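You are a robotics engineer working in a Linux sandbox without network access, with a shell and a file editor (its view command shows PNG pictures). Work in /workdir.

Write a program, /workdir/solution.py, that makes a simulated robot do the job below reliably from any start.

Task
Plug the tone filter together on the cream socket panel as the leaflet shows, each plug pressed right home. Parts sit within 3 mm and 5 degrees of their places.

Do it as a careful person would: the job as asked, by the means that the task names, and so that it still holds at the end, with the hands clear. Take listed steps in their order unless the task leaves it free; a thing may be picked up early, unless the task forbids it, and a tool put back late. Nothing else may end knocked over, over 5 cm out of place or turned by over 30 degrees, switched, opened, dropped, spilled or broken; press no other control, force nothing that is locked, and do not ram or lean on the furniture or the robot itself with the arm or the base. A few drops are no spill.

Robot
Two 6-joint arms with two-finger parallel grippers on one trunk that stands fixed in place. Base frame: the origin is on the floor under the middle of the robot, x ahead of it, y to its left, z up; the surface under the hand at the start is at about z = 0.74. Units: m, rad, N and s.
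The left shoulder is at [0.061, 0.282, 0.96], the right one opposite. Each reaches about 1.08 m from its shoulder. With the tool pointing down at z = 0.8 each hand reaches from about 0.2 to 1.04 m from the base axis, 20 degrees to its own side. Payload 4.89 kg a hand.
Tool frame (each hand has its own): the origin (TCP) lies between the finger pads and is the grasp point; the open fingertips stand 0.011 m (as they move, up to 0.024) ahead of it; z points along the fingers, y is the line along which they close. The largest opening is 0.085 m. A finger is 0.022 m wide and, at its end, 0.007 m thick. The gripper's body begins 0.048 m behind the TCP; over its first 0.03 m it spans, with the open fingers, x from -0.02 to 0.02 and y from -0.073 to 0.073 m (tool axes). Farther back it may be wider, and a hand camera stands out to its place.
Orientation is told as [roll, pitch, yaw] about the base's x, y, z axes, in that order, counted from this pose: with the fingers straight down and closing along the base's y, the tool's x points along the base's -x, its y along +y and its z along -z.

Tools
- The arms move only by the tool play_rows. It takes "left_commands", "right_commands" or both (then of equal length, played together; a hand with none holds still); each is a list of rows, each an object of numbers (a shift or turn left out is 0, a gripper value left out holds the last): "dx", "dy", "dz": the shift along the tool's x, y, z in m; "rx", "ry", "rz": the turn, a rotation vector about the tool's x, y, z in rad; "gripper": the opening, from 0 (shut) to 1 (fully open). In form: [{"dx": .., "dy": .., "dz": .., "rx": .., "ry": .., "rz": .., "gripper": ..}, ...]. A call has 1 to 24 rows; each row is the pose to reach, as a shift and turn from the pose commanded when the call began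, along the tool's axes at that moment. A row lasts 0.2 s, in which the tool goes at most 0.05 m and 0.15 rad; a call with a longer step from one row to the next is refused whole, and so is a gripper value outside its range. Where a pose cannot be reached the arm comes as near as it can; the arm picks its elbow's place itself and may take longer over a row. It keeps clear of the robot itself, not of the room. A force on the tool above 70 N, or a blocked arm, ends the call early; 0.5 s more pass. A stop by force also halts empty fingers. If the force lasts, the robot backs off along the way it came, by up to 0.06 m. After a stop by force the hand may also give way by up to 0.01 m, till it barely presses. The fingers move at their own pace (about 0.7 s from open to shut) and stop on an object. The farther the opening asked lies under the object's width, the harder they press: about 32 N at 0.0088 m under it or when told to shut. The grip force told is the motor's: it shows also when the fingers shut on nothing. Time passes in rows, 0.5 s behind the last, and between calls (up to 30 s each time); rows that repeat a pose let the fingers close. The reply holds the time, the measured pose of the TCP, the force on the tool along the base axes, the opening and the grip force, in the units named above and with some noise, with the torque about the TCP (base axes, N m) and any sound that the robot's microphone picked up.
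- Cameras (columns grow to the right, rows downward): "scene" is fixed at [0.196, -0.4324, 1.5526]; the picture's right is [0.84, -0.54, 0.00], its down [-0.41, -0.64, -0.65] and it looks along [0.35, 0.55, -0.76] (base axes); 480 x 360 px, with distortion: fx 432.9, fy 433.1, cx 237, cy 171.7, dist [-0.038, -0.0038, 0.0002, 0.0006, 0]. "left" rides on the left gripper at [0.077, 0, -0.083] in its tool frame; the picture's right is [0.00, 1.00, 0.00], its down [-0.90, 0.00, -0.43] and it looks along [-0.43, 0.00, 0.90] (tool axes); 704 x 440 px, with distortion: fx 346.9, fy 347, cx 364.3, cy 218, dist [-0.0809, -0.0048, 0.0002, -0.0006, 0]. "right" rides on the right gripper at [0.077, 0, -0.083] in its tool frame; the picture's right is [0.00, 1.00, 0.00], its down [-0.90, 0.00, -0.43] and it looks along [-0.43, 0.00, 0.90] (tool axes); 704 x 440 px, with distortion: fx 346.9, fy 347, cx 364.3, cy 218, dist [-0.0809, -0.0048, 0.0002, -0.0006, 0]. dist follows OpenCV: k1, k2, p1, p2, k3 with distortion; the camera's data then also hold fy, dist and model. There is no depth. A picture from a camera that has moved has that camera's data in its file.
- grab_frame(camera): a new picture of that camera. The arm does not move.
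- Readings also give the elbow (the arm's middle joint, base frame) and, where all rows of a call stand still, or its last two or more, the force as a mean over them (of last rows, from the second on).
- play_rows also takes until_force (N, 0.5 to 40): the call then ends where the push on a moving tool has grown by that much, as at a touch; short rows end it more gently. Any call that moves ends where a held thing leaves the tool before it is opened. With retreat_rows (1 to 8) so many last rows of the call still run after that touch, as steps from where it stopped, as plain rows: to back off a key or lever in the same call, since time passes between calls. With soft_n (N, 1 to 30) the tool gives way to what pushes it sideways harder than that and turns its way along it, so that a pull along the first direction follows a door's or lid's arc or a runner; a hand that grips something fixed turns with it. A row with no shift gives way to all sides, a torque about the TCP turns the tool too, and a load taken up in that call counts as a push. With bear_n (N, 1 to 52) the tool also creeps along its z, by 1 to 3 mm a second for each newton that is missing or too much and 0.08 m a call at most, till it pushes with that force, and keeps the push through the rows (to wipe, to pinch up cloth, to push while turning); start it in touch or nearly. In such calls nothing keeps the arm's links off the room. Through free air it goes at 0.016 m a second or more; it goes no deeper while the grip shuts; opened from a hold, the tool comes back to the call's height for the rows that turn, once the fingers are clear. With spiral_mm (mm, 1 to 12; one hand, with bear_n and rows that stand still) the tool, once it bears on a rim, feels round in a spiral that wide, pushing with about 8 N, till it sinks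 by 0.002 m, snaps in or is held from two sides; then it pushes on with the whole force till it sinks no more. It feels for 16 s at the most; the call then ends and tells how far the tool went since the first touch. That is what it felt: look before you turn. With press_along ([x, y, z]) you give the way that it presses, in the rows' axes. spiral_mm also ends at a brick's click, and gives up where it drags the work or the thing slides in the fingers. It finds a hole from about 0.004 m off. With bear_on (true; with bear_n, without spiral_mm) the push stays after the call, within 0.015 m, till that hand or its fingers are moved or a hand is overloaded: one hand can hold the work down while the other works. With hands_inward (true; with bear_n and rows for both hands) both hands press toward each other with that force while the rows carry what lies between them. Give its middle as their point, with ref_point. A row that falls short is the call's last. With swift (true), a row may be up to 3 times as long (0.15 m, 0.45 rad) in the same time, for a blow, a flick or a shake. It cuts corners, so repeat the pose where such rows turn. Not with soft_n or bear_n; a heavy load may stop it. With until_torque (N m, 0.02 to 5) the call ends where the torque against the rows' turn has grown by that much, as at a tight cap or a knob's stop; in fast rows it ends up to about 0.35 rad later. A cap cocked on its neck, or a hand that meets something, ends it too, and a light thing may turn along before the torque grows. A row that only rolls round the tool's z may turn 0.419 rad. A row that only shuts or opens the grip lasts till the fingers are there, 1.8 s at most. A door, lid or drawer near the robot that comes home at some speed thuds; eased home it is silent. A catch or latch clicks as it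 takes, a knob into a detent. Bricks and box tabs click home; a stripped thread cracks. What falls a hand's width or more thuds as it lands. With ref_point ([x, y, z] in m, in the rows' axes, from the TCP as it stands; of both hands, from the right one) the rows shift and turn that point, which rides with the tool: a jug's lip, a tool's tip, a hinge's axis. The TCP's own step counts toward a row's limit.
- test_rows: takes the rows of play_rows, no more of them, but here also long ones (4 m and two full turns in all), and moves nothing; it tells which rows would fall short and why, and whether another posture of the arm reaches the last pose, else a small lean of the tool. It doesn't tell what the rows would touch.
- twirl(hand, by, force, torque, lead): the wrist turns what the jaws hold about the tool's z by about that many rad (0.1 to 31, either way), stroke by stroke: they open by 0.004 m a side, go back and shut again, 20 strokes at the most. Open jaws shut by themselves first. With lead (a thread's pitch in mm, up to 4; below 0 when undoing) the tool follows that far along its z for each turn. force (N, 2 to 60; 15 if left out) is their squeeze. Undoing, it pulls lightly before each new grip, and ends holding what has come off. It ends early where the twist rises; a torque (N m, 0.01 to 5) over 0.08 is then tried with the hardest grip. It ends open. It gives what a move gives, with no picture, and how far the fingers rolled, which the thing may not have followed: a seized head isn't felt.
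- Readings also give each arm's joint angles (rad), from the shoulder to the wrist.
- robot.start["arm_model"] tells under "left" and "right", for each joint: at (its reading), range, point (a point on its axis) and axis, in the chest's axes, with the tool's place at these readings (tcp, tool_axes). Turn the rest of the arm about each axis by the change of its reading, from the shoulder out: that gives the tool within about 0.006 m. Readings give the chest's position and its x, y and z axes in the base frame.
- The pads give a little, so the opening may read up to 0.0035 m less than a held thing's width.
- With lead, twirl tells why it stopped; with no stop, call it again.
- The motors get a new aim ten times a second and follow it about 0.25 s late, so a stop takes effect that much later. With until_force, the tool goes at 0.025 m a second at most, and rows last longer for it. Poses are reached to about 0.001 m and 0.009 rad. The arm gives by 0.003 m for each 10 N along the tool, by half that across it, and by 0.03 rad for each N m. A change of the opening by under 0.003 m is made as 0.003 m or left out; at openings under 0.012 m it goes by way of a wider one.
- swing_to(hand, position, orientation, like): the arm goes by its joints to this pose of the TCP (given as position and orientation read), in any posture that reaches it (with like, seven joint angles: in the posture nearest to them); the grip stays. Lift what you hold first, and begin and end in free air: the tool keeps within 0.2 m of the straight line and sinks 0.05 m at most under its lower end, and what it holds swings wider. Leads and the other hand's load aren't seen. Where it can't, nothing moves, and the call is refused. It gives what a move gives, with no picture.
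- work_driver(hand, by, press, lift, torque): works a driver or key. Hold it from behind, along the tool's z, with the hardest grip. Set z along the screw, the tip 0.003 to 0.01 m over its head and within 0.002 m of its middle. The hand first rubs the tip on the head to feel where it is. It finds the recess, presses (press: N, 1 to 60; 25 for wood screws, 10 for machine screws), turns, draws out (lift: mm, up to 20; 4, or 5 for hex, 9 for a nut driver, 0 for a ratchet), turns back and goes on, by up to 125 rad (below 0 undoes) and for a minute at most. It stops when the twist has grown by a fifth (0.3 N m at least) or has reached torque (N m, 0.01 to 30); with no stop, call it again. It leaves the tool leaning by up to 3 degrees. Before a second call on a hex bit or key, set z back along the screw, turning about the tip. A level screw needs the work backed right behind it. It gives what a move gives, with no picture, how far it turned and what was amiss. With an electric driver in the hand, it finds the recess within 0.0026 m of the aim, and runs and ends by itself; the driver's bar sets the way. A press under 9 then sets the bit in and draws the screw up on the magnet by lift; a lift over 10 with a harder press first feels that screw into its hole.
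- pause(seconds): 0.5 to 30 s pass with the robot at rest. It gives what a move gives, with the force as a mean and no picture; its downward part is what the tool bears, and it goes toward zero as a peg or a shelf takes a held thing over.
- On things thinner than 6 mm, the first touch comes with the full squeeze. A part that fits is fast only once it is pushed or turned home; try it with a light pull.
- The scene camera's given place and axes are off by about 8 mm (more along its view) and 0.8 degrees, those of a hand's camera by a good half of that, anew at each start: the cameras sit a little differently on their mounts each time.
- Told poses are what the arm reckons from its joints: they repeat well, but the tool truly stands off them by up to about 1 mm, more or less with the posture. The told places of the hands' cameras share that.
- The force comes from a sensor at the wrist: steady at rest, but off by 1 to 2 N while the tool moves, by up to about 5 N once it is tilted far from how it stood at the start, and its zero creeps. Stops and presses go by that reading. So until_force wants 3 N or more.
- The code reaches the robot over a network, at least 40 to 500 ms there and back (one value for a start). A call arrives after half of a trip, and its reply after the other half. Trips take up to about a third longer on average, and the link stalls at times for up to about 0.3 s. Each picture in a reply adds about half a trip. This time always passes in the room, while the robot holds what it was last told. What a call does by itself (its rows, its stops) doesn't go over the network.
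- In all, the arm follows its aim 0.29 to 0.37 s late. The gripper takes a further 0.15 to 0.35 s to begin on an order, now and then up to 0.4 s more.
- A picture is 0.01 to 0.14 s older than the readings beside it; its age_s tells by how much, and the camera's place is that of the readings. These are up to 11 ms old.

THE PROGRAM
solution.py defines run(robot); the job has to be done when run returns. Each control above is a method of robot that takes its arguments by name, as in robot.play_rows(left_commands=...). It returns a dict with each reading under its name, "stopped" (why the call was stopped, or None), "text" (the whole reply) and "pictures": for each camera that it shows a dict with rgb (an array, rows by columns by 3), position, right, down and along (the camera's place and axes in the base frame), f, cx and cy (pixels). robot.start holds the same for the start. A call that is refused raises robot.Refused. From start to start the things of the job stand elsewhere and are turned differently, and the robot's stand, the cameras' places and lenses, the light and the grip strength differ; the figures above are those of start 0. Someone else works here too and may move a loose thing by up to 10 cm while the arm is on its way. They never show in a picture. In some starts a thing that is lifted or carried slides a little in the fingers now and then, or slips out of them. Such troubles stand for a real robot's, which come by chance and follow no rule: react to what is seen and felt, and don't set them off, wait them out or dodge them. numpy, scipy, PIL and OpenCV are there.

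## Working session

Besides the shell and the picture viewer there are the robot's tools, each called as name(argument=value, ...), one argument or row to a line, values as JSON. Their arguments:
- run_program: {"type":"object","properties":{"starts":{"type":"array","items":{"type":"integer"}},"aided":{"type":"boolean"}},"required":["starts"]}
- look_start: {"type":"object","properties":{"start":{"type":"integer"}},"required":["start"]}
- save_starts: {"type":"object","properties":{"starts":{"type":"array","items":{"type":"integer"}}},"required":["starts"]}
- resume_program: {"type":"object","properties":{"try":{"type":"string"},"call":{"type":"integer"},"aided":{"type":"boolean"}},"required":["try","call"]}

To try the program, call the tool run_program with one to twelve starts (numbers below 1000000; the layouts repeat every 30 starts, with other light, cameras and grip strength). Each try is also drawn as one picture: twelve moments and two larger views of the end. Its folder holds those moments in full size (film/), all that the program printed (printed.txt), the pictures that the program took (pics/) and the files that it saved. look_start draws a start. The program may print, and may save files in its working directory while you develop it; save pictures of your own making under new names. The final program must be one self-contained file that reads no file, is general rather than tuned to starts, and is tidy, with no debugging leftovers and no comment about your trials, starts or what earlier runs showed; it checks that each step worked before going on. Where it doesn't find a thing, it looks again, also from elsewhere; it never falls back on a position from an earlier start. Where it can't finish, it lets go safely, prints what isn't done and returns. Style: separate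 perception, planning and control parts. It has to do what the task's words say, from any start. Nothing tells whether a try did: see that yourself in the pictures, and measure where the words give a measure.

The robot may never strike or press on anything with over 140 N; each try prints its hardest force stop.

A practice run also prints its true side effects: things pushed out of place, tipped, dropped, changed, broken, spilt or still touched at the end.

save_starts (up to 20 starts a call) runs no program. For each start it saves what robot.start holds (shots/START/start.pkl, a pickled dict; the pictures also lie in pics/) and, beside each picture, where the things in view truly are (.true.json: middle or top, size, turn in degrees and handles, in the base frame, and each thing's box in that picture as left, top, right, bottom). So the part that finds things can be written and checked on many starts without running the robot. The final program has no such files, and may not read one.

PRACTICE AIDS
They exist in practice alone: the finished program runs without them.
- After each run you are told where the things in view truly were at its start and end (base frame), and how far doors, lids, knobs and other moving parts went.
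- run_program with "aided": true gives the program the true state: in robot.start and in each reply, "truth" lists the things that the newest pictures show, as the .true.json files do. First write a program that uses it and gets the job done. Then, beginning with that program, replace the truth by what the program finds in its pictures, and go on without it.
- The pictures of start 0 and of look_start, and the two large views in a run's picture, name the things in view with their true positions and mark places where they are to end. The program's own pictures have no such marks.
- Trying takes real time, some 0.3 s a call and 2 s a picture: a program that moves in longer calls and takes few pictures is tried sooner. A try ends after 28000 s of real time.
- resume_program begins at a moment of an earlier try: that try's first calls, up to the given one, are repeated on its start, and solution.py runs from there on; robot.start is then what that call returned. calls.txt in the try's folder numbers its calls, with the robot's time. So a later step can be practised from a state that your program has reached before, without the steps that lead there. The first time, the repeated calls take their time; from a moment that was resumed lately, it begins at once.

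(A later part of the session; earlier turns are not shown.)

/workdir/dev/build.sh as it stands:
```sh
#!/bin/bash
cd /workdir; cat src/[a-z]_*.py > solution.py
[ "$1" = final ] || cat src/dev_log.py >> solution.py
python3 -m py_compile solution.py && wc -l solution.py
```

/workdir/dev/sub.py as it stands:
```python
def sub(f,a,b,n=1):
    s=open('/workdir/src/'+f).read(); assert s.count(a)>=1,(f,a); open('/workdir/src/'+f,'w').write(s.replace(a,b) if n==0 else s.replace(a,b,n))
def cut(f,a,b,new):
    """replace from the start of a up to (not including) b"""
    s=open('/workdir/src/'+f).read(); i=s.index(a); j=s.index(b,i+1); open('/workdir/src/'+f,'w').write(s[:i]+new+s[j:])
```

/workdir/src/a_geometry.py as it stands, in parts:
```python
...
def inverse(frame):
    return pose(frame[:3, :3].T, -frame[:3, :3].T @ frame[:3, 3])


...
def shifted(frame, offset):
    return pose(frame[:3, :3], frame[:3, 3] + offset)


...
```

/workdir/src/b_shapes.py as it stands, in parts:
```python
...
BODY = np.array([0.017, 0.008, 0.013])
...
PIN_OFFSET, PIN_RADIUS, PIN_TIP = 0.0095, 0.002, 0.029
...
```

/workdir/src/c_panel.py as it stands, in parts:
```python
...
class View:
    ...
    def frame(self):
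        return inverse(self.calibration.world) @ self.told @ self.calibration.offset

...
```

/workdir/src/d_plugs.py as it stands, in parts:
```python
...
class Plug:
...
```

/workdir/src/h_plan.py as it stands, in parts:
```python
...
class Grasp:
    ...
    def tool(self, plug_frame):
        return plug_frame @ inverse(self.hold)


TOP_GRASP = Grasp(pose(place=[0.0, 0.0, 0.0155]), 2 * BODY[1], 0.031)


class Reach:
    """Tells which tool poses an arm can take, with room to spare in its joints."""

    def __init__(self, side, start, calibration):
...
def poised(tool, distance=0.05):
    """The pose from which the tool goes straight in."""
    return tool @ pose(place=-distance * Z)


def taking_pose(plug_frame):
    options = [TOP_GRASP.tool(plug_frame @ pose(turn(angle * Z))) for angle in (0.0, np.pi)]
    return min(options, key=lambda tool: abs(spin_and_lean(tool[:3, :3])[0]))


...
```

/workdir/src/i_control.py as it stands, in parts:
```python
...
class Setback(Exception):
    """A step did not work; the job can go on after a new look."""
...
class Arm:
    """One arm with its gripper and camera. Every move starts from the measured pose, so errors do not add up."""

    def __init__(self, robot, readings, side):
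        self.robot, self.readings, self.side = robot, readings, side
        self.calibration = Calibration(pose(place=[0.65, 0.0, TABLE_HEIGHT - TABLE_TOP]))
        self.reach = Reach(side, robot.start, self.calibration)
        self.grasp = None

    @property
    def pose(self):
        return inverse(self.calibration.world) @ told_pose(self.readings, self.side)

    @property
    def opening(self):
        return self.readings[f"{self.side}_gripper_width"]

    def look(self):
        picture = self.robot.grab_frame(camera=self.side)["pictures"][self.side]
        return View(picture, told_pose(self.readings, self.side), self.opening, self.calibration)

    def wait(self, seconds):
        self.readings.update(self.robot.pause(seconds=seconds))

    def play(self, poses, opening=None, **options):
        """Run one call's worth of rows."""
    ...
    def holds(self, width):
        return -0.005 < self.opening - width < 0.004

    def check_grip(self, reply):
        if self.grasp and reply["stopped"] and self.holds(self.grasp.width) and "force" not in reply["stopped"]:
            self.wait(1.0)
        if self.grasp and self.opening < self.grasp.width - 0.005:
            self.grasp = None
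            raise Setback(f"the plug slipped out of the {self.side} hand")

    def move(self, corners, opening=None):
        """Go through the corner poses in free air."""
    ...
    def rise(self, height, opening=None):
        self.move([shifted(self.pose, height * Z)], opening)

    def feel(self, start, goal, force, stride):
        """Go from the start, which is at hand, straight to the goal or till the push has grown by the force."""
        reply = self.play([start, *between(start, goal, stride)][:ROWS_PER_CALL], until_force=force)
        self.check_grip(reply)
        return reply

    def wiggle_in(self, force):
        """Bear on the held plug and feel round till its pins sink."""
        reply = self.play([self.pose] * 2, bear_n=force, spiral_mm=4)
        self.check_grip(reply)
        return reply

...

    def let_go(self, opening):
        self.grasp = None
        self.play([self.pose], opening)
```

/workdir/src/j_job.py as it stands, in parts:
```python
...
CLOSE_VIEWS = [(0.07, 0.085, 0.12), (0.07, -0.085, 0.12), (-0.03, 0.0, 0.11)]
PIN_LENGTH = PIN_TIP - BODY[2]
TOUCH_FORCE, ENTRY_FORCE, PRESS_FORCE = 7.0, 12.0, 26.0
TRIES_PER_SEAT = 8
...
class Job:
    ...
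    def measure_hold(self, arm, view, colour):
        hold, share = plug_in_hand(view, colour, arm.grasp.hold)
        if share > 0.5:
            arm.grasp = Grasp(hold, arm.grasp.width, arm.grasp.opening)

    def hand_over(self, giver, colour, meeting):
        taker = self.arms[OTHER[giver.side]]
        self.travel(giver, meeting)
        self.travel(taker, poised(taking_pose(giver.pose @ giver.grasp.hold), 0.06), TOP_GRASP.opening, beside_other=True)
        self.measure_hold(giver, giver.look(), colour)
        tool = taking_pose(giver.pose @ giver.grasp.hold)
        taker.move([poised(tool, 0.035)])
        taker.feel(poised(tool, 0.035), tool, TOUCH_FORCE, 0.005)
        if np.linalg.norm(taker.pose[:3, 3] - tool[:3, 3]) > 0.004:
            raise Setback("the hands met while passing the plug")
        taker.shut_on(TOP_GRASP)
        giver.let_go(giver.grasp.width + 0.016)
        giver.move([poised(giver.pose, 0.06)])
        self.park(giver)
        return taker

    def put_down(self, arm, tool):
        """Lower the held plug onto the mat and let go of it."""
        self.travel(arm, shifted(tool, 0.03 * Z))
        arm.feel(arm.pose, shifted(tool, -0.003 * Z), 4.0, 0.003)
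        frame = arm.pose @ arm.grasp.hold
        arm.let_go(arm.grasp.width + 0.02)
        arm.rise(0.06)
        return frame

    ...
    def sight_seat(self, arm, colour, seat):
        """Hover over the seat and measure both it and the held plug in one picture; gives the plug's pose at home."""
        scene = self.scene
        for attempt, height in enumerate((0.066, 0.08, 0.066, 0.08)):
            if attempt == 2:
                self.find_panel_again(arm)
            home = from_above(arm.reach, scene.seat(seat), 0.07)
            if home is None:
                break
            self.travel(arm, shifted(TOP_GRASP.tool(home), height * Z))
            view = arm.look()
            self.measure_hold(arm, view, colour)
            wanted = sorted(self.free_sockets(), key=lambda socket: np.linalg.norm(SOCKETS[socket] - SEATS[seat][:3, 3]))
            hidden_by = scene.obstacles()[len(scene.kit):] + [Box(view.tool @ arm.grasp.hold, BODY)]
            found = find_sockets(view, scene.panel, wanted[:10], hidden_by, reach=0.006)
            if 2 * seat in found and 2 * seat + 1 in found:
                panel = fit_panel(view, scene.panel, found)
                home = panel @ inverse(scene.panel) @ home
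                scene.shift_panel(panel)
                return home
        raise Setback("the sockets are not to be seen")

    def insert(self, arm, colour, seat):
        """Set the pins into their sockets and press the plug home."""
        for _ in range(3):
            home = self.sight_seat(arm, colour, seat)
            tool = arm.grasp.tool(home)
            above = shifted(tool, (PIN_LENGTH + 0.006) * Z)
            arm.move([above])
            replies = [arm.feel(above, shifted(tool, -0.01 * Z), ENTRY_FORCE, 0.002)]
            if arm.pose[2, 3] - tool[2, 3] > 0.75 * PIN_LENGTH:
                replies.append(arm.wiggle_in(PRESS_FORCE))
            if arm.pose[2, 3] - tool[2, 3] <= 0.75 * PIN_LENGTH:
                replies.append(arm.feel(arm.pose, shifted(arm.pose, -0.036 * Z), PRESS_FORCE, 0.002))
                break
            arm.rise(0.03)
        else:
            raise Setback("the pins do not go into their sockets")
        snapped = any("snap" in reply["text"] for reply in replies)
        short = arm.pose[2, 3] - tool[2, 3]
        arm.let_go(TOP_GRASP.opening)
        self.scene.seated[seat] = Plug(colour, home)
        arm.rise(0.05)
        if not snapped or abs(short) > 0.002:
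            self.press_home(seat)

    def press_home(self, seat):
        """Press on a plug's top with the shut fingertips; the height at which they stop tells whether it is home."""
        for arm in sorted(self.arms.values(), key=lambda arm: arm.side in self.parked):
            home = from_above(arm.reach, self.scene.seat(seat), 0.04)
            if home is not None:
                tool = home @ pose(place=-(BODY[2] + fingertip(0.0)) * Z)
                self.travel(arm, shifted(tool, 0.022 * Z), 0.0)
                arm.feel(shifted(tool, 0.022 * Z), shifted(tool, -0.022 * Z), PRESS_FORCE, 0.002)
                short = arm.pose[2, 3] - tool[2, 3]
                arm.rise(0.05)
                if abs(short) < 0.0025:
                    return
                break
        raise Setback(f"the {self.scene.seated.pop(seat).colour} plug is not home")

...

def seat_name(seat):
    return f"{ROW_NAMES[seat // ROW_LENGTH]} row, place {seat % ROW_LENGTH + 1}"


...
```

View /workdir/tmp/a.png

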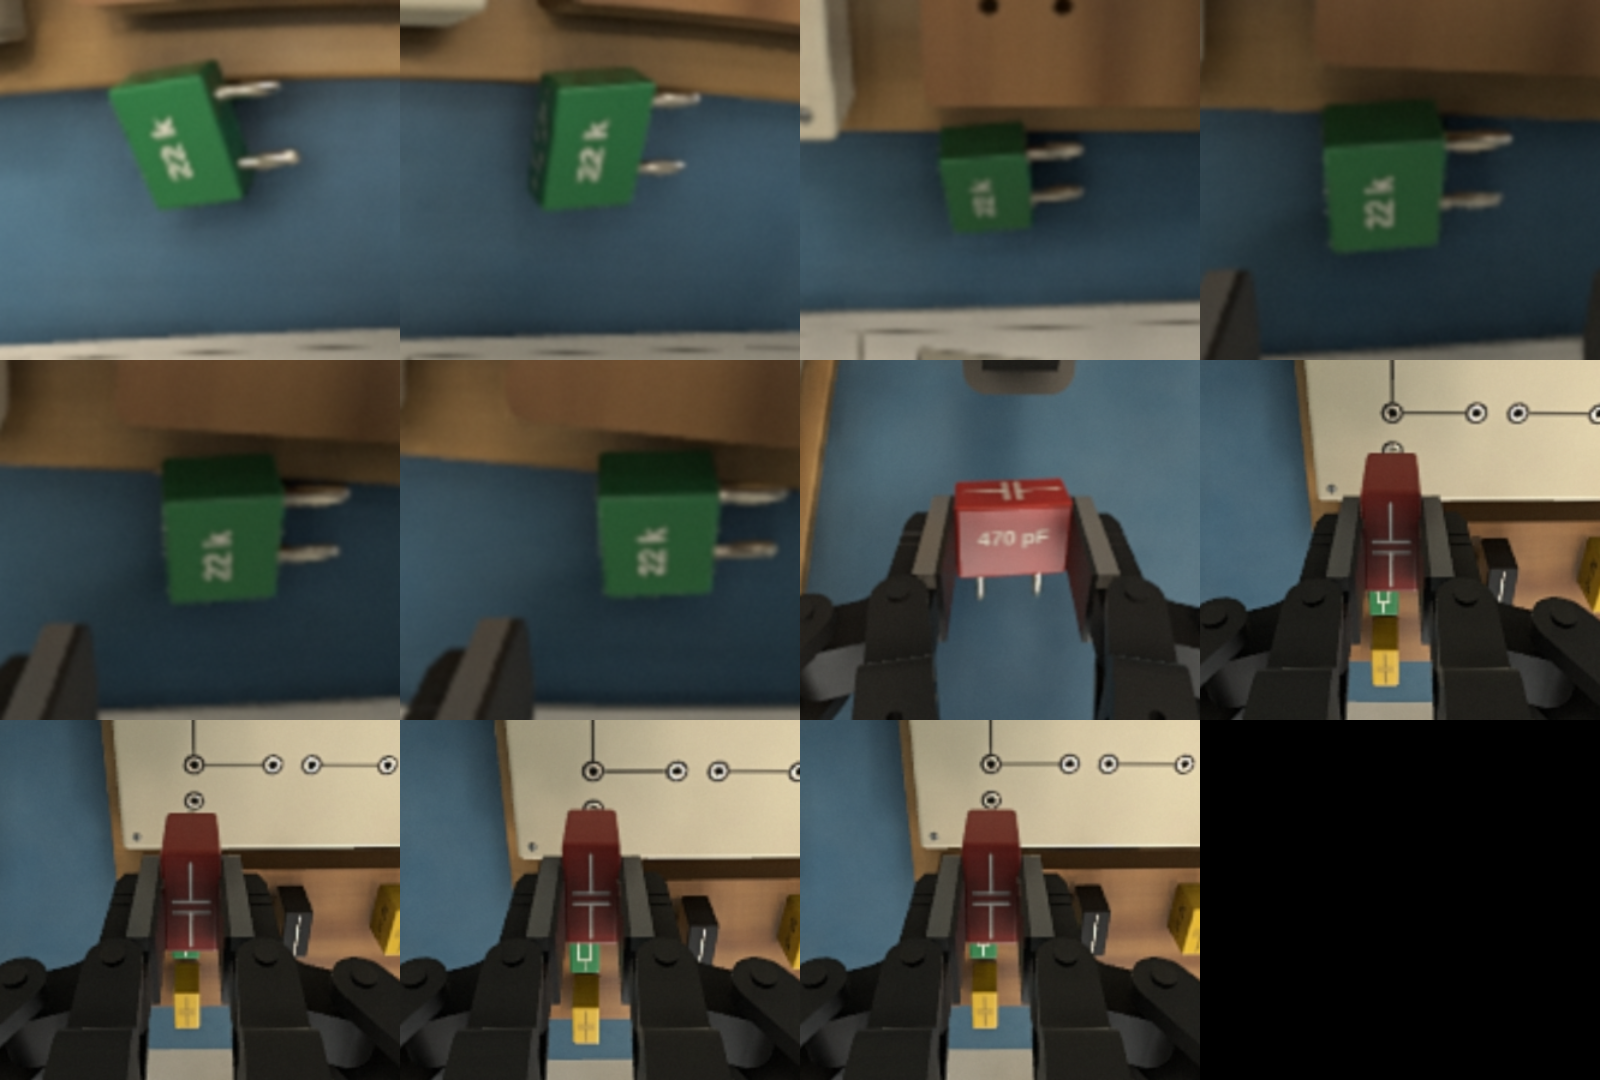

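```bash
cd /workdir; cat dev/sub.py; cat > tmp/e1.py <<'E'
exec(open('dev/sub.py').read())
sub('h_plan.py','''        return plug_frame @ inverse(self.hold)

''','''        return plug_frame @ inverse(self.hold)

    def outcomes(self):
        """What shutting the fingers may give: a pad that is aimed at the pins may pass them and meet the body."""
        if self.width < PIN_TIP + BODY[2]:
            return [self]
        return [self, Grasp(shifted(self.hold, -self.hold[1, 3] * Y), 2 * BODY[2], 2 * PIN_TIP + 0.008)]

''')
cut('i_control.py','    def wiggle_in','    def let_go','''    def wiggle_in(self, force, spiral_mm):
        """Bear on the held plug and feel round till its pins sink."""
        reply = self.play([self.pose] * 2, bear_n=force, spiral_mm=spiral_mm)
        self.check_grip(reply)
        return reply

    def shut_on(self, grasp):
        self.play([self.pose], 0.0)
        if not self.holds(grasp.width):
            self.wait(0.7)
        self.grasp = next((outcome for outcome in grasp.outcomes() if self.holds(outcome.width)), None)
        if self.grasp is None:
            self.play([self.pose], grasp.opening)
            raise Setback(f"the {self.side} hand did not close on the plug")

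''')
sub('i_control.py','''    def look(self):''','''    @property
    def load(self):
        """The pose of the held plug."""
        return self.pose @ self.grasp.hold

    def look(self):''')
sub('j_job.py','poised(taking_pose(giver.pose @ giver.grasp.hold), 0.06)','poised(taking_pose(giver.load), 0.06)')
sub('j_job.py','taking_pose(giver.pose @ giver.grasp.hold)','taking_pose(giver.load)')
sub('j_job.py','''        frame = arm.pose @ arm.grasp.hold
        arm.let_go(arm.grasp.width + 0.02)''','''        frame = arm.load
        arm.let_go(max(arm.grasp.width + 0.02, arm.grasp.opening))''')
sub('j_job.py','''enumerate((0.066, 0.08, 0.066, 0.08)):
            if attempt == 2:''','''enumerate(HOVER_HEIGHTS * 2):
            if attempt == len(HOVER_HEIGHTS):''')
cut('j_job.py','    def insert','    def press_home','''    def insert(self, arm, colour, seat):
        """Set the pins into their sockets and press the plug home."""
        for spiral_mm in SPIRALS_MM:
            home = self.sight_seat(arm, colour, seat)
            tool = arm.grasp.tool(home)
            above = shifted(tool, (PIN_LENGTH + 0.006) * Z)
            arm.move([above])
            replies = [arm.feel(above, shifted(tool, -0.01 * Z), ENTRY_FORCE, 0.002)]
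            if not entered(arm.load, home):
                self.measure_hold(arm, arm.look(), colour)
            if not entered(arm.load, home) and np.linalg.norm((arm.load - home)[:2, 3]) < 0.003:
                replies.append(arm.wiggle_in(PRESS_FORCE, spiral_mm))
            if entered(arm.load, home):
                replies.append(arm.feel(arm.pose, shifted(arm.pose, -0.036 * Z), PRESS_FORCE, 0.002))
                break
            arm.rise(0.03)
        else:
            raise Setback("the pins do not go into their sockets")
        snapped = any("snap" in reply["text"] for reply in replies)
        short = arm.load[2, 3] - home[2, 3]
        arm.let_go(TOP_GRASP.opening)
        self.scene.seated[seat] = Plug(colour, home)
        arm.rise(0.05)
        if not snapped or abs(short) > 0.002:
            self.press_home(seat)

''')
sub('j_job.py','''def seat_name(seat):''','''def entered(frame, home):
    """Whether a plug at this pose is so low that its pins are in the sockets."""
    return frame[2, 3] - home[2, 3] < 0.75 * PIN_LENGTH


def seat_name(seat):''')
sub('j_job.py','''PIN_LENGTH = PIN_TIP - BODY[2]
''','''HOVER_HEIGHTS = (0.066, 0.082, 0.1)
SPIRALS_MM = (2, 3, 4, 4)
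PIN_LENGTH = PIN_TIP - BODY[2]
''')
E
python3 tmp/e1.py; dev/build.sh
```

```text
def sub(f,a,b,n=1):
    s=open('/workdir/src/'+f).read(); assert s.count(a)>=1,(f,a); open('/workdir/src/'+f,'w').write(s.replace(a,b) if n==0 else s.replace(a,b,n))
def cut(f,a,b,new):
    """replace from the start of a up to (not including) b"""
    s=open('/workdir/src/'+f).read(); i=s.index(a); j=s.index(b,i+1); open('/workdir/src/'+f,'w').write(s[:i]+new+s[j:])
1702 solution.py
```

run_program(
  starts=[11,16,17,18,19,20,24,25,26,27,29,1],
)

```text
start 11: the program ran to its end; ended at 511 s after 267 calls; force stops 0; side effects: none; picture: runs/012_start11/film.png
truly, at the start (base frame, m): red capacitor plug middle [0.523, 0.229, 0.775], turned -90.0 degrees; blue resistor plug middle [0.585, 0.229, 0.775], turned -90.0 degrees; black link plug middle [0.585, 0.167, 0.775], turned -90.0 degrees; yellow capacitor plug middle [0.523, 0.167, 0.775], turned -90.0 degrees; green resistor plug middle [0.734, 0.125, 0.748], turned -135.0 degrees; yellow capacitor plug middle [0.647, 0.229, 0.775], turned -90.0 degrees; blue resistor plug middle [0.585, -0.239, 0.775], turned -90.0 degrees; yellow capacitor plug middle [0.647, -0.177, 0.775], turned -90.0 degrees; yellow capacitor plug middle [0.647, -0.239, 0.775], turned -90.0 degrees; black link plug middle [0.585, -0.177, 0.775], turned -90.0 degrees; red capacitor plug middle [0.446, -0.117, 0.748], turned 179.0 degrees; green resistor plug middle [0.46, -0.255, 0.75], turned -49.0 degrees; bulged capacitor middle [0.5, 0.41, 0.775], turned -90.0 degrees; steel thumb nut middle [0.495, 0.533, 0.858], turned -90.0 degrees; small plywood block middle [0.5, 0.41, 0.749], turned -90.0 degrees; cream socket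 panel middle [0.585, -0.005, 0.766], turned -90.0 degrees
truly, at the end (base frame, m): red capacitor plug middle [0.538, -0.043, 0.788], turned 0.0 degrees; blue resistor plug middle [0.643, 0.023, 0.788], turned -90.0 degrees; black link plug middle [0.538, 0.014, 0.788], turned 0.0 degrees; yellow capacitor plug middle [0.538, 0.071, 0.788], turned 0.0 degrees; green resistor plug middle [0.538, -0.1, 0.788], turned 0.0 degrees; yellow capacitor plug middle [0.595, 0.014, 0.788], turned 0.0 degrees; blue resistor plug middle [0.595, -0.043, 0.788], turned 180.0 degrees; yellow capacitor plug middle [0.595, -0.1, 0.788], turned 180.0 degrees; yellow capacitor plug middle [0.643, -0.091, 0.788], turned -90.0 degrees; black link plug middle [0.643, -0.034, 0.788], turned -90.0 degrees; red capacitor plug middle [0.643, 0.08, 0.788], turned 90.0 degrees; green resistor plug middle [0.595, 0.071, 0.788], turned 180.0 degrees; steel thumb nut middle [0.495, 0.533, 0.858], turned -90.0 degrees; bulged capacitor middle [0.5, 0.41, 0.775], turned -90.0 degrees; small plywood block middle [0.5, 0.41, 0.749], turned -90.0 degrees; yellow duster middle [0.545, -0.456, 0.758], its own corners [[0.592, -0.43, 0.741], [0.633, -0.507, 0.752], [0.457, -0.463, 0.741], [0.438, -0.383, 0.742]], 24% lying open
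All plugs are pressed home.

start 16: the program ran to its end; ended at 661 s after 338 calls; force stops 0; side effects: none; picture: runs/012_start16/film.png
truly, at the start (base frame, m): red capacitor plug middle [0.61, 0.187, 0.748], turned 77.0 degrees; blue resistor plug middle [0.69, 0.216, 0.748], turned 32.0 degrees; black link plug middle [0.685, 0.067, 0.775], turned -90.0 degrees; yellow capacitor plug middle [0.623, 0.067, 0.775], turned -90.0 degrees; green resistor plug middle [0.83, 0.078, 0.748], turned -58.0 degrees; yellow capacitor plug middle [0.747, 0.129, 0.775], turned -90.0 degrees; blue resistor plug middle [0.685, -0.339, 0.775], turned -90.0 degrees; yellow capacitor plug middle [0.747, -0.277, 0.775], turned -90.0 degrees; yellow capacitor plug middle [0.717, -0.398, 0.748], turned -6.0 degrees; black link plug middle [0.685, -0.277, 0.775], turned -90.0 degrees; red capacitor plug middle [0.529, -0.22, 0.748], turned -31.0 degrees; green resistor plug middle [0.623, -0.339, 0.775], turned -90.0 degrees; bulged capacitor middle [0.6, 0.31, 0.775], turned -90.0 degrees; steel thumb nut middle [0.595, 0.433, 0.858], turned -90.0 degrees; small plywood block middle [0.6, 0.31, 0.749], turned -90.0 degrees; cream socket panel middle [0.685, -0.105, 0.766], turned -90.0 degrees
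truly, at the end (base frame, m): red capacitor plug middle [0.638, -0.143, 0.788], turned -180.0 degrees; blue resistor plug middle [0.695, -0.143, 0.788], turned 0.0 degrees; black link plug middle [0.638, -0.086, 0.788], turned 0.0 degrees; yellow capacitor plug middle [0.695, -0.2, 0.788], turned -180.0 degrees; green resistor plug middle [0.638, -0.2, 0.788], turned 0.0 degrees; yellow capacitor plug middle [0.695, -0.086, 0.788], turned 0.0 degrees; blue resistor plug middle [0.743, -0.076, 0.788], turned -90.0 degrees; yellow capacitor plug middle [0.743, -0.19, 0.788], turned -90.0 degrees; yellow capacitor plug middle [0.638, -0.029, 0.788], turned -180.0 degrees; black link plug middle [0.743, -0.133, 0.788], turned -90.0 degrees; red capacitor plug middle [0.742, -0.019, 0.788], turned 90.0 degrees; green resistor plug middle [0.695, -0.029, 0.788], turned -180.0 degrees; bulged capacitor middle [0.6, 0.31, 0.775], turned -90.0 degrees; small plywood block middle [0.6, 0.31, 0.749], turned -90.0 degrees; yellow duster middle [0.645, -0.556, 0.758], its own corners [[0.692, -0.529, 0.741], [0.733, -0.607, 0.752], [0.557, -0.563, 0.741], [0.538, -0.482, 0.742]], 24% lying open; green capacitor cover middle [0.595, 0.515, 0.821], turned -90.0 degrees
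back row, place 1: the right hand did not close on the plug; looking again.
All plugs are pressed home.

start 17: the program ran to its end; ended at 640 s after 328 calls; force stops 0; side effects: none; picture: runs/012_start17/film.png
truly, at the start (base frame, m): red capacitor plug middle [0.452, 0.203, 0.748], turned 153.0 degrees; blue resistor plug middle [0.606, 0.233, 0.752], turned -114.0 degrees; black link plug middle [0.585, 0.117, 0.775], turned -90.0 degrees; yellow capacitor plug middle [0.523, 0.117, 0.775], turned -90.0 degrees; green resistor plug middle [0.647, 0.117, 0.775], turned -90.0 degrees; yellow capacitor plug middle [0.647, 0.179, 0.775], turned -90.0 degrees; blue resistor plug middle [0.574, -0.357, 0.748], turned -26.0 degrees; yellow capacitor plug middle [0.647, -0.227, 0.775], turned -90.0 degrees; yellow capacitor plug middle [0.647, -0.289, 0.775], turned -90.0 degrees; black link plug middle [0.585, -0.227, 0.775], turned -90.0 degrees; red capacitor plug middle [0.523, -0.227, 0.775], turned -90.0 degrees; green resistor plug middle [0.509, -0.355, 0.748], turned 122.0 degrees; cream socket panel middle [0.585, -0.055, 0.766], turned -90.0 degrees; bulged capacitor middle [0.5, 0.36, 0.775], turned -90.0 degrees; yellow duster middle [0.545, -0.506, 0.758], its own corners [[0.592, -0.48, 0.741], [0.633, -0.557, 0.752], [0.457, -0.513, 0.741], [0.438, -0.433, 0.742]], 24% lying open; plug-in kit board middle [0.585, -0.055, 0.755], turned -90.0 degrees
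truly, at the end (base frame, m): red capacitor plug middle [0.538, -0.093, 0.788], turned 0.0 degrees; blue resistor plug middle [0.595, -0.093, 0.788], turned 180.0 degrees; black link plug middle [0.538, -0.036, 0.788], turned 0.0 degrees; yellow capacitor plug middle [0.596, -0.036, 0.788], turned 0.0 degrees; green resistor plug middle [0.538, -0.15, 0.788], turned 0.0 degrees; yellow capacitor plug middle [0.539, 0.021, 0.788], turned 0.0 degrees; blue resistor plug middle [0.643, -0.027, 0.788], turned 90.0 degrees; yellow capacitor plug middle [0.595, -0.15, 0.788], turned 180.0 degrees; yellow capacitor plug middle [0.643, -0.14, 0.788], turned -90.0 degrees; black link plug middle [0.643, -0.084, 0.788], turned -90.0 degrees; red capacitor plug middle [0.643, 0.031, 0.788], turned -90.0 degrees; green resistor plug middle [0.596, 0.021, 0.788], turned 180.0 degrees; bulged capacitor middle [0.5, 0.36, 0.775], turned -90.0 degrees; small plywood block middle [0.5, 0.36, 0.749], turned -90.0 degrees; yellow duster middle [0.545, -0.506, 0.758], its own corners [[0.592, -0.48, 0.741], [0.633, -0.557, 0.752], [0.457, -0.513, 0.741], [0.438, -0.433, 0.742]], 24% lying open; power supply chassis middle [0.54, 0.565, 0.8], turned -90.0 degrees
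front row, place 3: the plug slipped out of the left hand; looking again.
All plugs are pressed home.

start 18: the program ran to its end; ended at 496 s after 239 calls; force stops 0; side effects: none; picture: runs/012_start18/film.png
truly, at the start (base frame, m): red capacitor plug middle [0.436, 0.147, 0.748], turned 141.0 degrees; blue resistor plug middle [0.585, 0.129, 0.775], turned -90.0 degrees; black link plug middle [0.585, 0.067, 0.775], turned -90.0 degrees; yellow capacitor plug middle [0.523, 0.067, 0.775], turned -90.0 degrees; green resistor plug middle [0.647, 0.067, 0.775], turned -90.0 degrees; yellow capacitor plug middle [0.647, 0.129, 0.775], turned -90.0 degrees; blue resistor plug middle [0.585, -0.339, 0.775], turned -90.0 degrees; yellow capacitor plug middle [0.647, -0.277, 0.775], turned -90.0 degrees; yellow capacitor plug middle [0.647, -0.339, 0.775], turned -90.0 degrees; black link plug middle [0.585, -0.277, 0.775], turned -90.0 degrees; red capacitor plug middle [0.523, -0.277, 0.775], turned -90.0 degrees; green resistor plug middle [0.481, -0.411, 0.748], turned 158.0 degrees; cream socket panel middle [0.585, -0.105, 0.766], turned -90.0 degrees; plug-in kit board middle [0.585, -0.105, 0.755], turned -90.0 degrees; yellow duster middle [0.545, -0.556, 0.758], its own corners [[0.592, -0.529, 0.741], [0.633, -0.607, 0.752], [0.457, -0.563, 0.741], [0.438, -0.482, 0.742]], 24% lying open; bulged capacitor middle [0.5, 0.31, 0.775], turned -90.0 degrees
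truly, at the end (base frame, m): red capacitor plug middle [0.538, -0.143, 0.788], turned 0.0 degrees; blue resistor plug middle [0.642, -0.077, 0.788], turned -90.0 degrees; black link plug middle [0.538, -0.086, 0.788], turned 0.0 degrees; yellow capacitor plug middle [0.595, -0.086, 0.788], turned 0.0 degrees; green resistor plug middle [0.538, -0.2, 0.788], turned -180.0 degrees; yellow capacitor plug middle [0.538, -0.029, 0.788], turned 0.0 degrees; blue resistor plug middle [0.595, -0.143, 0.788], turned -180.0 degrees; yellow capacitor plug middle [0.595, -0.2, 0.788], turned -180.0 degrees; yellow capacitor plug middle [0.642, -0.19, 0.788], turned -90.0 degrees; black link plug middle [0.642, -0.133, 0.788], turned -90.0 degrees; red capacitor plug middle [0.642, -0.019, 0.788], turned -90.0 degrees; green resistor plug middle [0.595, -0.029, 0.788], turned -180.0 degrees; bulged capacitor middle [0.5, 0.31, 0.775], turned -90.0 degrees; small plywood block middle [0.5, 0.31, 0.749], turned -90.0 degrees; yellow duster middle [0.545, -0.556, 0.758], its own corners [[0.592, -0.529, 0.741], [0.633, -0.607, 0.752], [0.457, -0.563, 0.741], [0.438, -0.482, 0.742]], 24% lying open; power supply chassis middle [0.54, 0.515, 0.8], turned -90.0 degrees
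All plugs are pressed home.

start 19: the program ran to its end; ended at 954 s after 432 calls; force stops 0; side effects: none; picture: runs/012_start19/film.png
truly, at the start (base frame, m): red capacitor plug middle [0.563, 0.288, 0.753], turned -8.0 degrees; blue resistor plug middle [0.686, 0.345, 0.748], turned 125.0 degrees; black link plug middle [0.685, 0.217, 0.775], turned -90.0 degrees; yellow capacitor plug middle [0.623, 0.217, 0.775], turned -90.0 degrees; green resistor plug middle [0.813, 0.214, 0.748], turned 155.0 degrees; yellow capacitor plug middle [0.735, 0.341, 0.748], turned 75.0 degrees; blue resistor plug middle [0.685, -0.189, 0.775], turned -90.0 degrees; yellow capacitor plug middle [0.747, -0.127, 0.775], turned -90.0 degrees; yellow capacitor plug middle [0.747, -0.189, 0.775], turned -90.0 degrees; black link plug middle [0.685, -0.127, 0.775], turned -90.0 degrees; red capacitor plug middle [0.623, -0.127, 0.775], turned -90.0 degrees; green resistor plug middle [0.653, -0.243, 0.748], turned -92.0 degrees; bulged capacitor middle [0.6, 0.46, 0.775], turned -90.0 degrees; small plywood block middle [0.6, 0.46, 0.749], turned -90.0 degrees; steel thumb nut middle [0.595, 0.583, 0.858], turned -90.0 degrees; cream socket panel middle [0.685, 0.045, 0.766], turned -90.0 degrees
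truly, at the end (base frame, m): red capacitor plug middle [0.638, 0.007, 0.788], turned 0.0 degrees; blue resistor plug middle [0.695, 0.007, 0.788], turned 180.0 degrees; black link plug middle [0.638, 0.064, 0.788], turned 0.0 degrees; yellow capacitor plug middle [0.638, 0.121, 0.788], turned 0.0 degrees; green resistor plug middle [0.695, 0.121, 0.788], turned 180.0 degrees; yellow capacitor plug middle [0.742, -0.04, 0.788], turned 90.0 degrees; blue resistor plug middle [0.742, 0.074, 0.788], turned -90.0 degrees; yellow capacitor plug middle [0.695, -0.05, 0.788], turned 180.0 degrees; yellow capacitor plug middle [0.695, 0.064, 0.788], turned 180.0 degrees; black link plug middle [0.742, 0.017, 0.788], turned -90.0 degrees; red capacitor plug middle [0.743, 0.131, 0.788], turned -90.0 degrees; green resistor plug middle [0.638, -0.05, 0.788], turned 0.0 degrees; bulged capacitor middle [0.6, 0.46, 0.775], turned -90.0 degrees; small plywood block middle [0.6, 0.46, 0.749], turned -90.0 degrees; yellow duster middle [0.645, -0.406, 0.758], its own corners [[0.692, -0.38, 0.741], [0.733, -0.457, 0.752], [0.557, -0.413, 0.741], [0.538, -0.333, 0.742]], 24% lying open; green capacitor cover middle [0.595, 0.665, 0.821], turned -90.0 degrees
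middle row, place 1: the right hand met something on its way to the green plug; looking again.
middle row, place 3: the plug slipped out of the left hand; looking again.
All plugs are pressed home.

start 20: the program ran to its end; ended at 472 s after 258 calls; force stops 0; side effects: none; picture: runs/012_start20/film.png
truly, at the start (base frame, m): red capacitor plug middle [0.48, 0.251, 0.748], turned -5.0 degrees; blue resistor plug middle [0.585, 0.243, 0.748], turned -39.0 degrees; black link plug middle [0.585, 0.117, 0.775], turned -90.0 degrees; yellow capacitor plug middle [0.523, 0.117, 0.775], turned -90.0 degrees; green resistor plug middle [0.647, 0.117, 0.775], turned -90.0 degrees; yellow capacitor plug middle [0.647, 0.179, 0.775], turned -90.0 degrees; blue resistor plug middle [0.585, -0.289, 0.775], turned -90.0 degrees; yellow capacitor plug middle [0.647, -0.227, 0.775], turned -90.0 degrees; yellow capacitor plug middle [0.647, -0.289, 0.775], turned -90.0 degrees; black link plug middle [0.585, -0.227, 0.775], turned -90.0 degrees; red capacitor plug middle [0.523, -0.227, 0.775], turned -90.0 degrees; green resistor plug middle [0.442, -0.311, 0.748], turned -70.0 degrees; cream socket panel middle [0.585, -0.055, 0.766], turned -90.0 degrees; yellow duster middle [0.545, -0.506, 0.758], its own corners [[0.592, -0.48, 0.741], [0.633, -0.557, 0.752], [0.457, -0.513, 0.741], [0.438, -0.433, 0.742]], 24% lying open; plug-in kit board middle [0.585, -0.055, 0.755], turned -90.0 degrees; bulged capacitor middle [0.5, 0.36, 0.775], turned -90.0 degrees
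truly, at the end (base frame, m): red capacitor plug middle [0.539, -0.093, 0.788], turned 0.0 degrees; blue resistor plug middle [0.596, -0.093, 0.788], turned 0.0 degrees; black link plug middle [0.539, -0.036, 0.788], turned 0.0 degrees; yellow capacitor plug middle [0.595, -0.036, 0.788], turned 0.0 degrees; green resistor plug middle [0.539, -0.15, 0.788], turned 0.0 degrees; yellow capacitor plug middle [0.539, 0.021, 0.788], turned 0.0 degrees; blue resistor plug middle [0.643, -0.026, 0.788], turned -90.0 degrees; yellow capacitor plug middle [0.596, -0.15, 0.788], turned -180.0 degrees; yellow capacitor plug middle [0.643, -0.14, 0.788], turned -90.0 degrees; black link plug middle [0.643, -0.083, 0.788], turned -90.0 degrees; red capacitor plug middle [0.643, 0.031, 0.788], turned -90.0 degrees; green resistor plug middle [0.596, 0.021, 0.788], turned -180.0 degrees; steel thumb nut middle [0.495, 0.483, 0.858], turned -90.0 degrees; bulged capacitor middle [0.5, 0.36, 0.775], turned -90.0 degrees; small plywood block middle [0.5, 0.36, 0.749], turned -90.0 degrees; yellow duster middle [0.545, -0.506, 0.758], its own corners [[0.592, -0.48, 0.741], [0.633, -0.557, 0.752], [0.457, -0.513, 0.741], [0.438, -0.433, 0.742]], 24% lying open
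All plugs are pressed home.

start 24: the program ran to its end; ended at 668 s after 309 calls; force stops 0; side effects: none; picture: runs/012_start24/film.png
truly, at the start (base frame, m): red capacitor plug middle [0.582, 0.292, 0.748], turned -90.0 degrees; blue resistor plug middle [0.652, 0.293, 0.748], turned -47.0 degrees; black link plug middle [0.635, 0.167, 0.775], turned -90.0 degrees; yellow capacitor plug middle [0.573, 0.167, 0.775], turned -90.0 degrees; green resistor plug middle [0.764, 0.104, 0.748], turned 164.0 degrees; yellow capacitor plug middle [0.697, 0.229, 0.775], turned -90.0 degrees; blue resistor plug middle [0.649, -0.31, 0.748], turned -12.0 degrees; yellow capacitor plug middle [0.697, -0.177, 0.775], turned -90.0 degrees; yellow capacitor plug middle [0.697, -0.239, 0.775], turned -90.0 degrees; black link plug middle [0.635, -0.177, 0.775], turned -90.0 degrees; red capacitor plug middle [0.512, -0.157, 0.753], turned -4.0 degrees; green resistor plug middle [0.487, -0.291, 0.748], turned 111.0 degrees; bulged capacitor middle [0.55, 0.41, 0.775], turned -90.0 degrees; steel thumb nut middle [0.545, 0.533, 0.858], turned -90.0 degrees; yellow duster middle [0.595, -0.456, 0.758], its own corners [[0.642, -0.43, 0.741], [0.683, -0.507, 0.752], [0.507, -0.463, 0.741], [0.488, -0.383, 0.742]], 24% lying open; cream socket panel middle [0.635, -0.005, 0.766], turned -90.0 degrees
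truly, at the end (base frame, m): red capacitor plug middle [0.589, -0.043, 0.788], turned 0.0 degrees; blue resistor plug middle [0.646, -0.043, 0.788], turned 0.0 degrees; black link plug middle [0.589, 0.014, 0.788], turned 0.0 degrees; yellow capacitor plug middle [0.589, 0.071, 0.788], turned 0.0 degrees; green resistor plug middle [0.589, -0.1, 0.788], turned 0.0 degrees; yellow capacitor plug middle [0.645, 0.014, 0.788], turned 0.0 degrees; blue resistor plug middle [0.693, 0.023, 0.788], turned 90.0 degrees; yellow capacitor plug middle [0.646, -0.1, 0.788], turned -180.0 degrees; yellow capacitor plug middle [0.693, -0.09, 0.788], turned -90.0 degrees; black link plug middle [0.693, -0.033, 0.788], turned -90.0 degrees; red capacitor plug middle [0.693, 0.08, 0.788], turned 90.0 degrees; green resistor plug middle [0.646, 0.071, 0.788], turned -180.0 degrees; bulged capacitor middle [0.55, 0.41, 0.775], turned -90.0 degrees; small plywood block middle [0.55, 0.41, 0.749], turned -90.0 degrees; yellow duster middle [0.595, -0.456, 0.758], its own corners [[0.642, -0.43, 0.741], [0.683, -0.507, 0.752], [0.507, -0.463, 0.741], [0.488, -0.383, 0.742]], 24% lying open; green capacitor cover middle [0.545, 0.615, 0.821], turned -90.0 degrees
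All plugs are pressed home.

start 25: the program ran to its end; ended at 476 s after 243 calls; force stops 0; side effects: none; picture: runs/012_start25/film.png
truly, at the start (base frame, m): red capacitor plug middle [0.525, 0.362, 0.748], turned 147.0 degrees; blue resistor plug middle [0.639, 0.343, 0.748], turned 30.0 degrees; black link plug middle [0.635, 0.217, 0.775], turned -90.0 degrees; yellow capacitor plug middle [0.573, 0.217, 0.775], turned -90.0 degrees; green resistor plug middle [0.697, 0.217, 0.775], turned -90.0 degrees; yellow capacitor plug middle [0.697, 0.279, 0.775], turned -90.0 degrees; blue resistor plug middle [0.635, -0.189, 0.775], turned -90.0 degrees; yellow capacitor plug middle [0.697, -0.127, 0.775], turned -90.0 degrees; yellow capacitor plug middle [0.697, -0.189, 0.775], turned -90.0 degrees; black link plug middle [0.635, -0.127, 0.775], turned -90.0 degrees; red capacitor plug middle [0.479, -0.056, 0.748], turned -38.0 degrees; green resistor plug middle [0.573, -0.189, 0.775], turned -90.0 degrees; bulged capacitor middle [0.55, 0.46, 0.775], turned -90.0 degrees; steel thumb nut middle [0.545, 0.583, 0.858], turned -90.0 degrees; small plywood block middle [0.55, 0.46, 0.749], turned -90.0 degrees; yellow duster middle [0.595, -0.406, 0.758], its own corners [[0.642, -0.38, 0.741], [0.683, -0.457, 0.752], [0.507, -0.413, 0.741], [0.488, -0.333, 0.742]], 24% lying open
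truly, at the end (base frame, m): red capacitor plug middle [0.588, 0.007, 0.788], turned 0.0 degrees; blue resistor plug middle [0.645, 0.007, 0.788], turned 0.0 degrees; black link plug middle [0.588, 0.064, 0.788], turned 0.0 degrees; yellow capacitor plug middle [0.588, 0.121, 0.788], turned 0.0 degrees; green resistor plug middle [0.645, 0.121, 0.788], turned 0.0 degrees; yellow capacitor plug middle [0.645, 0.064, 0.788], turned 0.0 degrees; blue resistor plug middle [0.693, 0.074, 0.788], turned -90.0 degrees; yellow capacitor plug middle [0.645, -0.05, 0.788], turned -180.0 degrees; yellow capacitor plug middle [0.693, -0.04, 0.788], turned -90.0 degrees; black link plug middle [0.693, 0.017, 0.788], turned -90.0 degrees; red capacitor plug middle [0.692, 0.131, 0.788], turned 90.0 degrees; green resistor plug middle [0.588, -0.05, 0.788], turned -180.0 degrees; steel thumb nut middle [0.545, 0.583, 0.858], turned -90.0 degrees; bulged capacitor middle [0.55, 0.46, 0.775], turned -90.0 degrees; small plywood block middle [0.55, 0.46, 0.749], turned -90.0 degrees; yellow duster middle [0.595, -0.406, 0.758], its own corners [[0.642, -0.38, 0.741], [0.683, -0.457, 0.752], [0.507, -0.413, 0.741], [0.488, -0.333, 0.742]], 24% lying open
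All plugs are pressed home.

start 26: the program ran to its end; ended at 1094 s after 510 calls; force stops 0; side effects: none; picture: runs/012_start26/film.png
truly, at the start (base frame, m): red capacitor plug middle [0.673, 0.279, 0.775], turned -90.0 degrees; blue resistor plug middle [0.735, 0.279, 0.775], turned -90.0 degrees; black link plug middle [0.735, 0.217, 0.775], turned -90.0 degrees; yellow capacitor plug middle [0.673, 0.217, 0.775], turned -90.0 degrees; green resistor plug middle [0.867, 0.139, 0.748], turned -167.0 degrees; yellow capacitor plug middle [0.797, 0.279, 0.775], turned -90.0 degrees; blue resistor plug middle [0.735, -0.189, 0.775], turned -90.0 degrees; yellow capacitor plug middle [0.797, -0.127, 0.775], turned -90.0 degrees; yellow capacitor plug middle [0.797, -0.189, 0.775], turned -90.0 degrees; black link plug middle [0.735, -0.127, 0.775], turned -90.0 degrees; red capacitor plug middle [0.594, -0.042, 0.748], turned 11.0 degrees; green resistor plug middle [0.614, -0.208, 0.753], turned -7.0 degrees; bulged capacitor middle [0.65, 0.46, 0.775], turned -90.0 degrees; yellow duster middle [0.695, -0.406, 0.758], its own corners [[0.742, -0.38, 0.741], [0.783, -0.457, 0.752], [0.607, -0.413, 0.741], [0.588, -0.333, 0.742]], 24% lying open; steel thumb nut middle [0.645, 0.583, 0.858], turned -90.0 degrees; small plywood block middle [0.65, 0.46, 0.749], turned -90.0 degrees
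truly, at the end (base frame, m): red capacitor plug middle [0.792, 0.13, 0.788], turned -90.0 degrees; blue resistor plug middle [0.792, 0.073, 0.788], turned -90.0 degrees; black link plug middle [0.735, 0.217, 0.775], turned -90.0 degrees; yellow capacitor plug middle [0.535, 0.023, 0.748], turned 0.0 degrees; green resistor plug middle [0.867, 0.139, 0.748], turned -167.0 degrees; yellow capacitor plug middle [0.745, 0.064, 0.801], turned 0.0 degrees; blue resistor plug middle [0.735, -0.189, 0.775], turned -90.0 degrees; yellow capacitor plug middle [0.533, 0.074, 0.748], turned 0.0 degrees; yellow capacitor plug middle [0.792, -0.041, 0.788], turned -90.0 degrees; black link plug middle [0.792, 0.017, 0.788], turned -90.0 degrees; red capacitor plug middle [0.594, -0.042, 0.748], turned 11.0 degrees; green resistor plug middle [0.745, 0.121, 0.788], turned -180.0 degrees; steel thumb nut middle [0.645, 0.583, 0.858], turned -90.0 degrees; bulged capacitor middle [0.65, 0.46, 0.775], turned -90.0 degrees; small plywood block middle [0.65, 0.46, 0.749], turned -90.0 degrees; green capacitor cover middle [0.645, 0.665, 0.821], turned -90.0 degrees
middle row, place 2: the plug slipped out of the left hand; looking again.
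middle row, place 2: the sockets are not to be seen; looking again.
middle row, place 2: the plug slipped out of the right hand; looking again.
middle row, place 2: the sockets are not to be seen; looking again.
middle row, place 2: the sockets are not to be seen; looking again.
middle row, place 2: the sockets are not to be seen; looking again.
middle row, place 2: the sockets are not to be seen; looking again.
Stopping: the yellow plug could not be put in.
Not done: middle row, place 2; middle row, place 3; middle row, place 4; front row, place 1; front row, place 2; front row, place 3; front row, place 4.

start 27: the program ran to its end; ended at 620 s after 318 calls; force stops 0; side effects: none; picture: runs/012_start27/film.png
truly, at the start (base frame, m): red capacitor plug middle [0.505, 0.26, 0.748], turned -95.0 degrees; blue resistor plug middle [0.604, 0.253, 0.748], turned -95.0 degrees; black link plug middle [0.585, 0.117, 0.775], turned -90.0 degrees; yellow capacitor plug middle [0.523, 0.117, 0.775], turned -90.0 degrees; green resistor plug middle [0.711, 0.154, 0.748], turned 19.0 degrees; yellow capacitor plug middle [0.693, 0.223, 0.75], turned 142.0 degrees; blue resistor plug middle [0.585, -0.289, 0.775], turned -90.0 degrees; yellow capacitor plug middle [0.647, -0.227, 0.775], turned -90.0 degrees; yellow capacitor plug middle [0.647, -0.289, 0.775], turned -90.0 degrees; black link plug middle [0.585, -0.227, 0.775], turned -90.0 degrees; red capacitor plug middle [0.435, -0.161, 0.748], turned -57.0 degrees; green resistor plug middle [0.523, -0.289, 0.775], turned -90.0 degrees; steel thumb nut middle [0.495, 0.483, 0.858], turned -90.0 degrees; bulged capacitor middle [0.5, 0.36, 0.775], turned -90.0 degrees; yellow duster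 middle [0.545, -0.506, 0.758], its own corners [[0.592, -0.479, 0.741], [0.633, -0.557, 0.752], [0.457, -0.513, 0.741], [0.438, -0.432, 0.742]], 24% lying open; small plywood block middle [0.5, 0.36, 0.749], turned -90.0 degrees
truly, at the end (base frame, m): red capacitor plug middle [0.538, -0.093, 0.788], turned 0.0 degrees; blue resistor plug middle [0.595, -0.093, 0.788], turned 0.0 degrees; black link plug middle [0.538, -0.036, 0.788], turned 0.0 degrees; yellow capacitor plug middle [0.538, 0.021, 0.788], turned 0.0 degrees; green resistor plug middle [0.538, -0.15, 0.788], turned 0.0 degrees; yellow capacitor plug middle [0.642, -0.14, 0.788], turned 90.0 degrees; blue resistor plug middle [0.642, -0.026, 0.788], turned -90.0 degrees; yellow capacitor plug middle [0.595, -0.15, 0.788], turned 180.0 degrees; yellow capacitor plug middle [0.595, -0.036, 0.788], turned 180.0 degrees; black link plug middle [0.642, -0.083, 0.788], turned -90.0 degrees; red capacitor plug middle [0.642, 0.031, 0.788], turned 90.0 degrees; green resistor plug middle [0.595, 0.021, 0.788], turned 180.0 degrees; bulged capacitor middle [0.5, 0.36, 0.775], turned -90.0 degrees; small plywood block middle [0.5, 0.36, 0.749], turned -90.0 degrees; yellow duster middle [0.545, -0.506, 0.758], its own corners [[0.592, -0.479, 0.741], [0.633, -0.557, 0.752], [0.457, -0.513, 0.741], [0.438, -0.432, 0.742]], 24% lying open; green capacitor cover middle [0.495, 0.565, 0.821], turned -90.0 degrees
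middle row, place 3: the plug slipped out of the right hand; looking again.
All plugs are pressed home.

start 29: the program ran to its end; ended at 557 s after 278 calls; force stops 0; side effects: none; picture: runs/012_start29/film.png
truly, at the start (base frame, m): red capacitor plug middle [0.597, 0.316, 0.748], turned 178.0 degrees; blue resistor plug middle [0.735, 0.279, 0.775], turned -90.0 degrees; black link plug middle [0.735, 0.217, 0.775], turned -90.0 degrees; yellow capacitor plug middle [0.673, 0.217, 0.775], turned -90.0 degrees; green resistor plug middle [0.797, 0.217, 0.775], turned -90.0 degrees; yellow capacitor plug middle [0.797, 0.279, 0.775], turned -90.0 degrees; blue resistor plug middle [0.745, -0.241, 0.75], turned -47.0 degrees; yellow capacitor plug middle [0.797, -0.127, 0.775], turned -90.0 degrees; yellow capacitor plug middle [0.814, -0.248, 0.748], turned 106.0 degrees; black link plug middle [0.735, -0.127, 0.775], turned -90.0 degrees; red capacitor plug middle [0.673, -0.127, 0.775], turned -90.0 degrees; green resistor plug middle [0.686, -0.259, 0.748], turned 170.0 degrees; bulged capacitor middle [0.65, 0.46, 0.775], turned -90.0 degrees; small plywood block middle [0.65, 0.46, 0.749], turned -90.0 degrees; steel thumb nut middle [0.645, 0.583, 0.858], turned -90.0 degrees; cream socket panel middle [0.735, 0.045, 0.766], turned -90.0 degrees
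truly, at the end (base frame, m): red capacitor plug middle [0.689, 0.007, 0.788], turned 0.0 degrees; blue resistor plug middle [0.793, 0.073, 0.788], turned -90.0 degrees; black link plug middle [0.689, 0.064, 0.788], turned 0.0 degrees; yellow capacitor plug middle [0.793, -0.041, 0.788], turned -90.0 degrees; green resistor plug middle [0.746, 0.121, 0.788], turned 0.0 degrees; yellow capacitor plug middle [0.746, 0.064, 0.788], turned 0.0 degrees; blue resistor plug middle [0.746, 0.007, 0.788], turned 180.0 degrees; yellow capacitor plug middle [0.746, -0.05, 0.788], turned 180.0 degrees; yellow capacitor plug middle [0.689, 0.121, 0.788], turned 180.0 degrees; black link plug middle [0.793, 0.016, 0.788], turned -90.0 degrees; red capacitor plug middle [0.793, 0.13, 0.788], turned -90.0 degrees; green resistor plug middle [0.689, -0.05, 0.788], turned 180.0 degrees; steel thumb nut middle [0.645, 0.583, 0.858], turned -90.0 degrees; bulged capacitor middle [0.65, 0.46, 0.775], turned -90.0 degrees; small plywood block middle [0.65, 0.46, 0.749], turned -90.0 degrees; green capacitor cover middle [0.645, 0.665, 0.821], turned -90.0 degrees
All plugs are pressed home.

start 1: the program ran to its end; ended at 717 s after 358 calls; force stops 0; side effects: none; picture: runs/012_start1/film.png
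truly, at the start (base frame, m): red capacitor plug middle [0.569, 0.239, 0.75], turned -89.0 degrees; blue resistor plug middle [0.711, 0.28, 0.753], turned -90.0 degrees; black link plug middle [0.685, 0.167, 0.775], turned -90.0 degrees; yellow capacitor plug middle [0.623, 0.167, 0.775], turned -90.0 degrees; green resistor plug middle [0.822, 0.191, 0.748], turned 93.0 degrees; yellow capacitor plug middle [0.747, 0.229, 0.775], turned -90.0 degrees; blue resistor plug middle [0.717, -0.3, 0.748], turned -114.0 degrees; yellow capacitor plug middle [0.747, -0.177, 0.775], turned -90.0 degrees; yellow capacitor plug middle [0.747, -0.239, 0.775], turned -90.0 degrees; black link plug middle [0.685, -0.177, 0.775], turned -90.0 degrees; red capacitor plug middle [0.548, -0.164, 0.748], turned 83.0 degrees; green resistor plug middle [0.651, -0.312, 0.748], turned 141.0 degrees; bulged capacitor middle [0.6, 0.41, 0.775], turned -90.0 degrees; yellow duster middle [0.645, -0.456, 0.758], its own corners [[0.692, -0.43, 0.741], [0.733, -0.507, 0.752], [0.557, -0.463, 0.741], [0.538, -0.383, 0.742]], 24% lying open; small plywood block middle [0.6, 0.41, 0.749], turned -90.0 degrees; steel thumb nut middle [0.595, 0.533, 0.858], turned -90.0 degrees
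truly, at the end (base frame, m): red capacitor plug middle [0.638, -0.043, 0.788], turned 0.0 degrees; blue resistor plug middle [0.695, -0.043, 0.788], turned 0.0 degrees; black link plug middle [0.638, 0.014, 0.788], turned 0.0 degrees; yellow capacitor plug middle [0.638, 0.071, 0.788], turned 0.0 degrees; green resistor plug middle [0.638, -0.1, 0.788], turned 0.0 degrees; yellow capacitor plug middle [0.695, 0.014, 0.788], turned 0.0 degrees; blue resistor plug middle [0.743, 0.023, 0.788], turned 90.0 degrees; yellow capacitor plug middle [0.743, -0.09, 0.788], turned -90.0 degrees; yellow capacitor plug middle [0.695, -0.1, 0.788], turned 180.0 degrees; black link plug middle [0.743, -0.034, 0.788], turned -90.0 degrees; red capacitor plug middle [0.743, 0.081, 0.788], turned 90.0 degrees; green resistor plug middle [0.695, 0.071, 0.788], turned 180.0 degrees; steel thumb nut middle [0.595, 0.533, 0.858], turned -90.0 degrees; bulged capacitor middle [0.6, 0.41, 0.775], turned -90.0 degrees; small plywood block middle [0.6, 0.41, 0.749], turned -90.0 degrees; yellow duster middle [0.645, -0.456, 0.758], its own corners [[0.692, -0.43, 0.741], [0.733, -0.507, 0.752], [0.557, -0.463, 0.741], [0.538, -0.383, 0.742]], 24% lying open
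middle row, place 1: the right hand did not close on the plug; looking again.
All plugs are pressed home.
```

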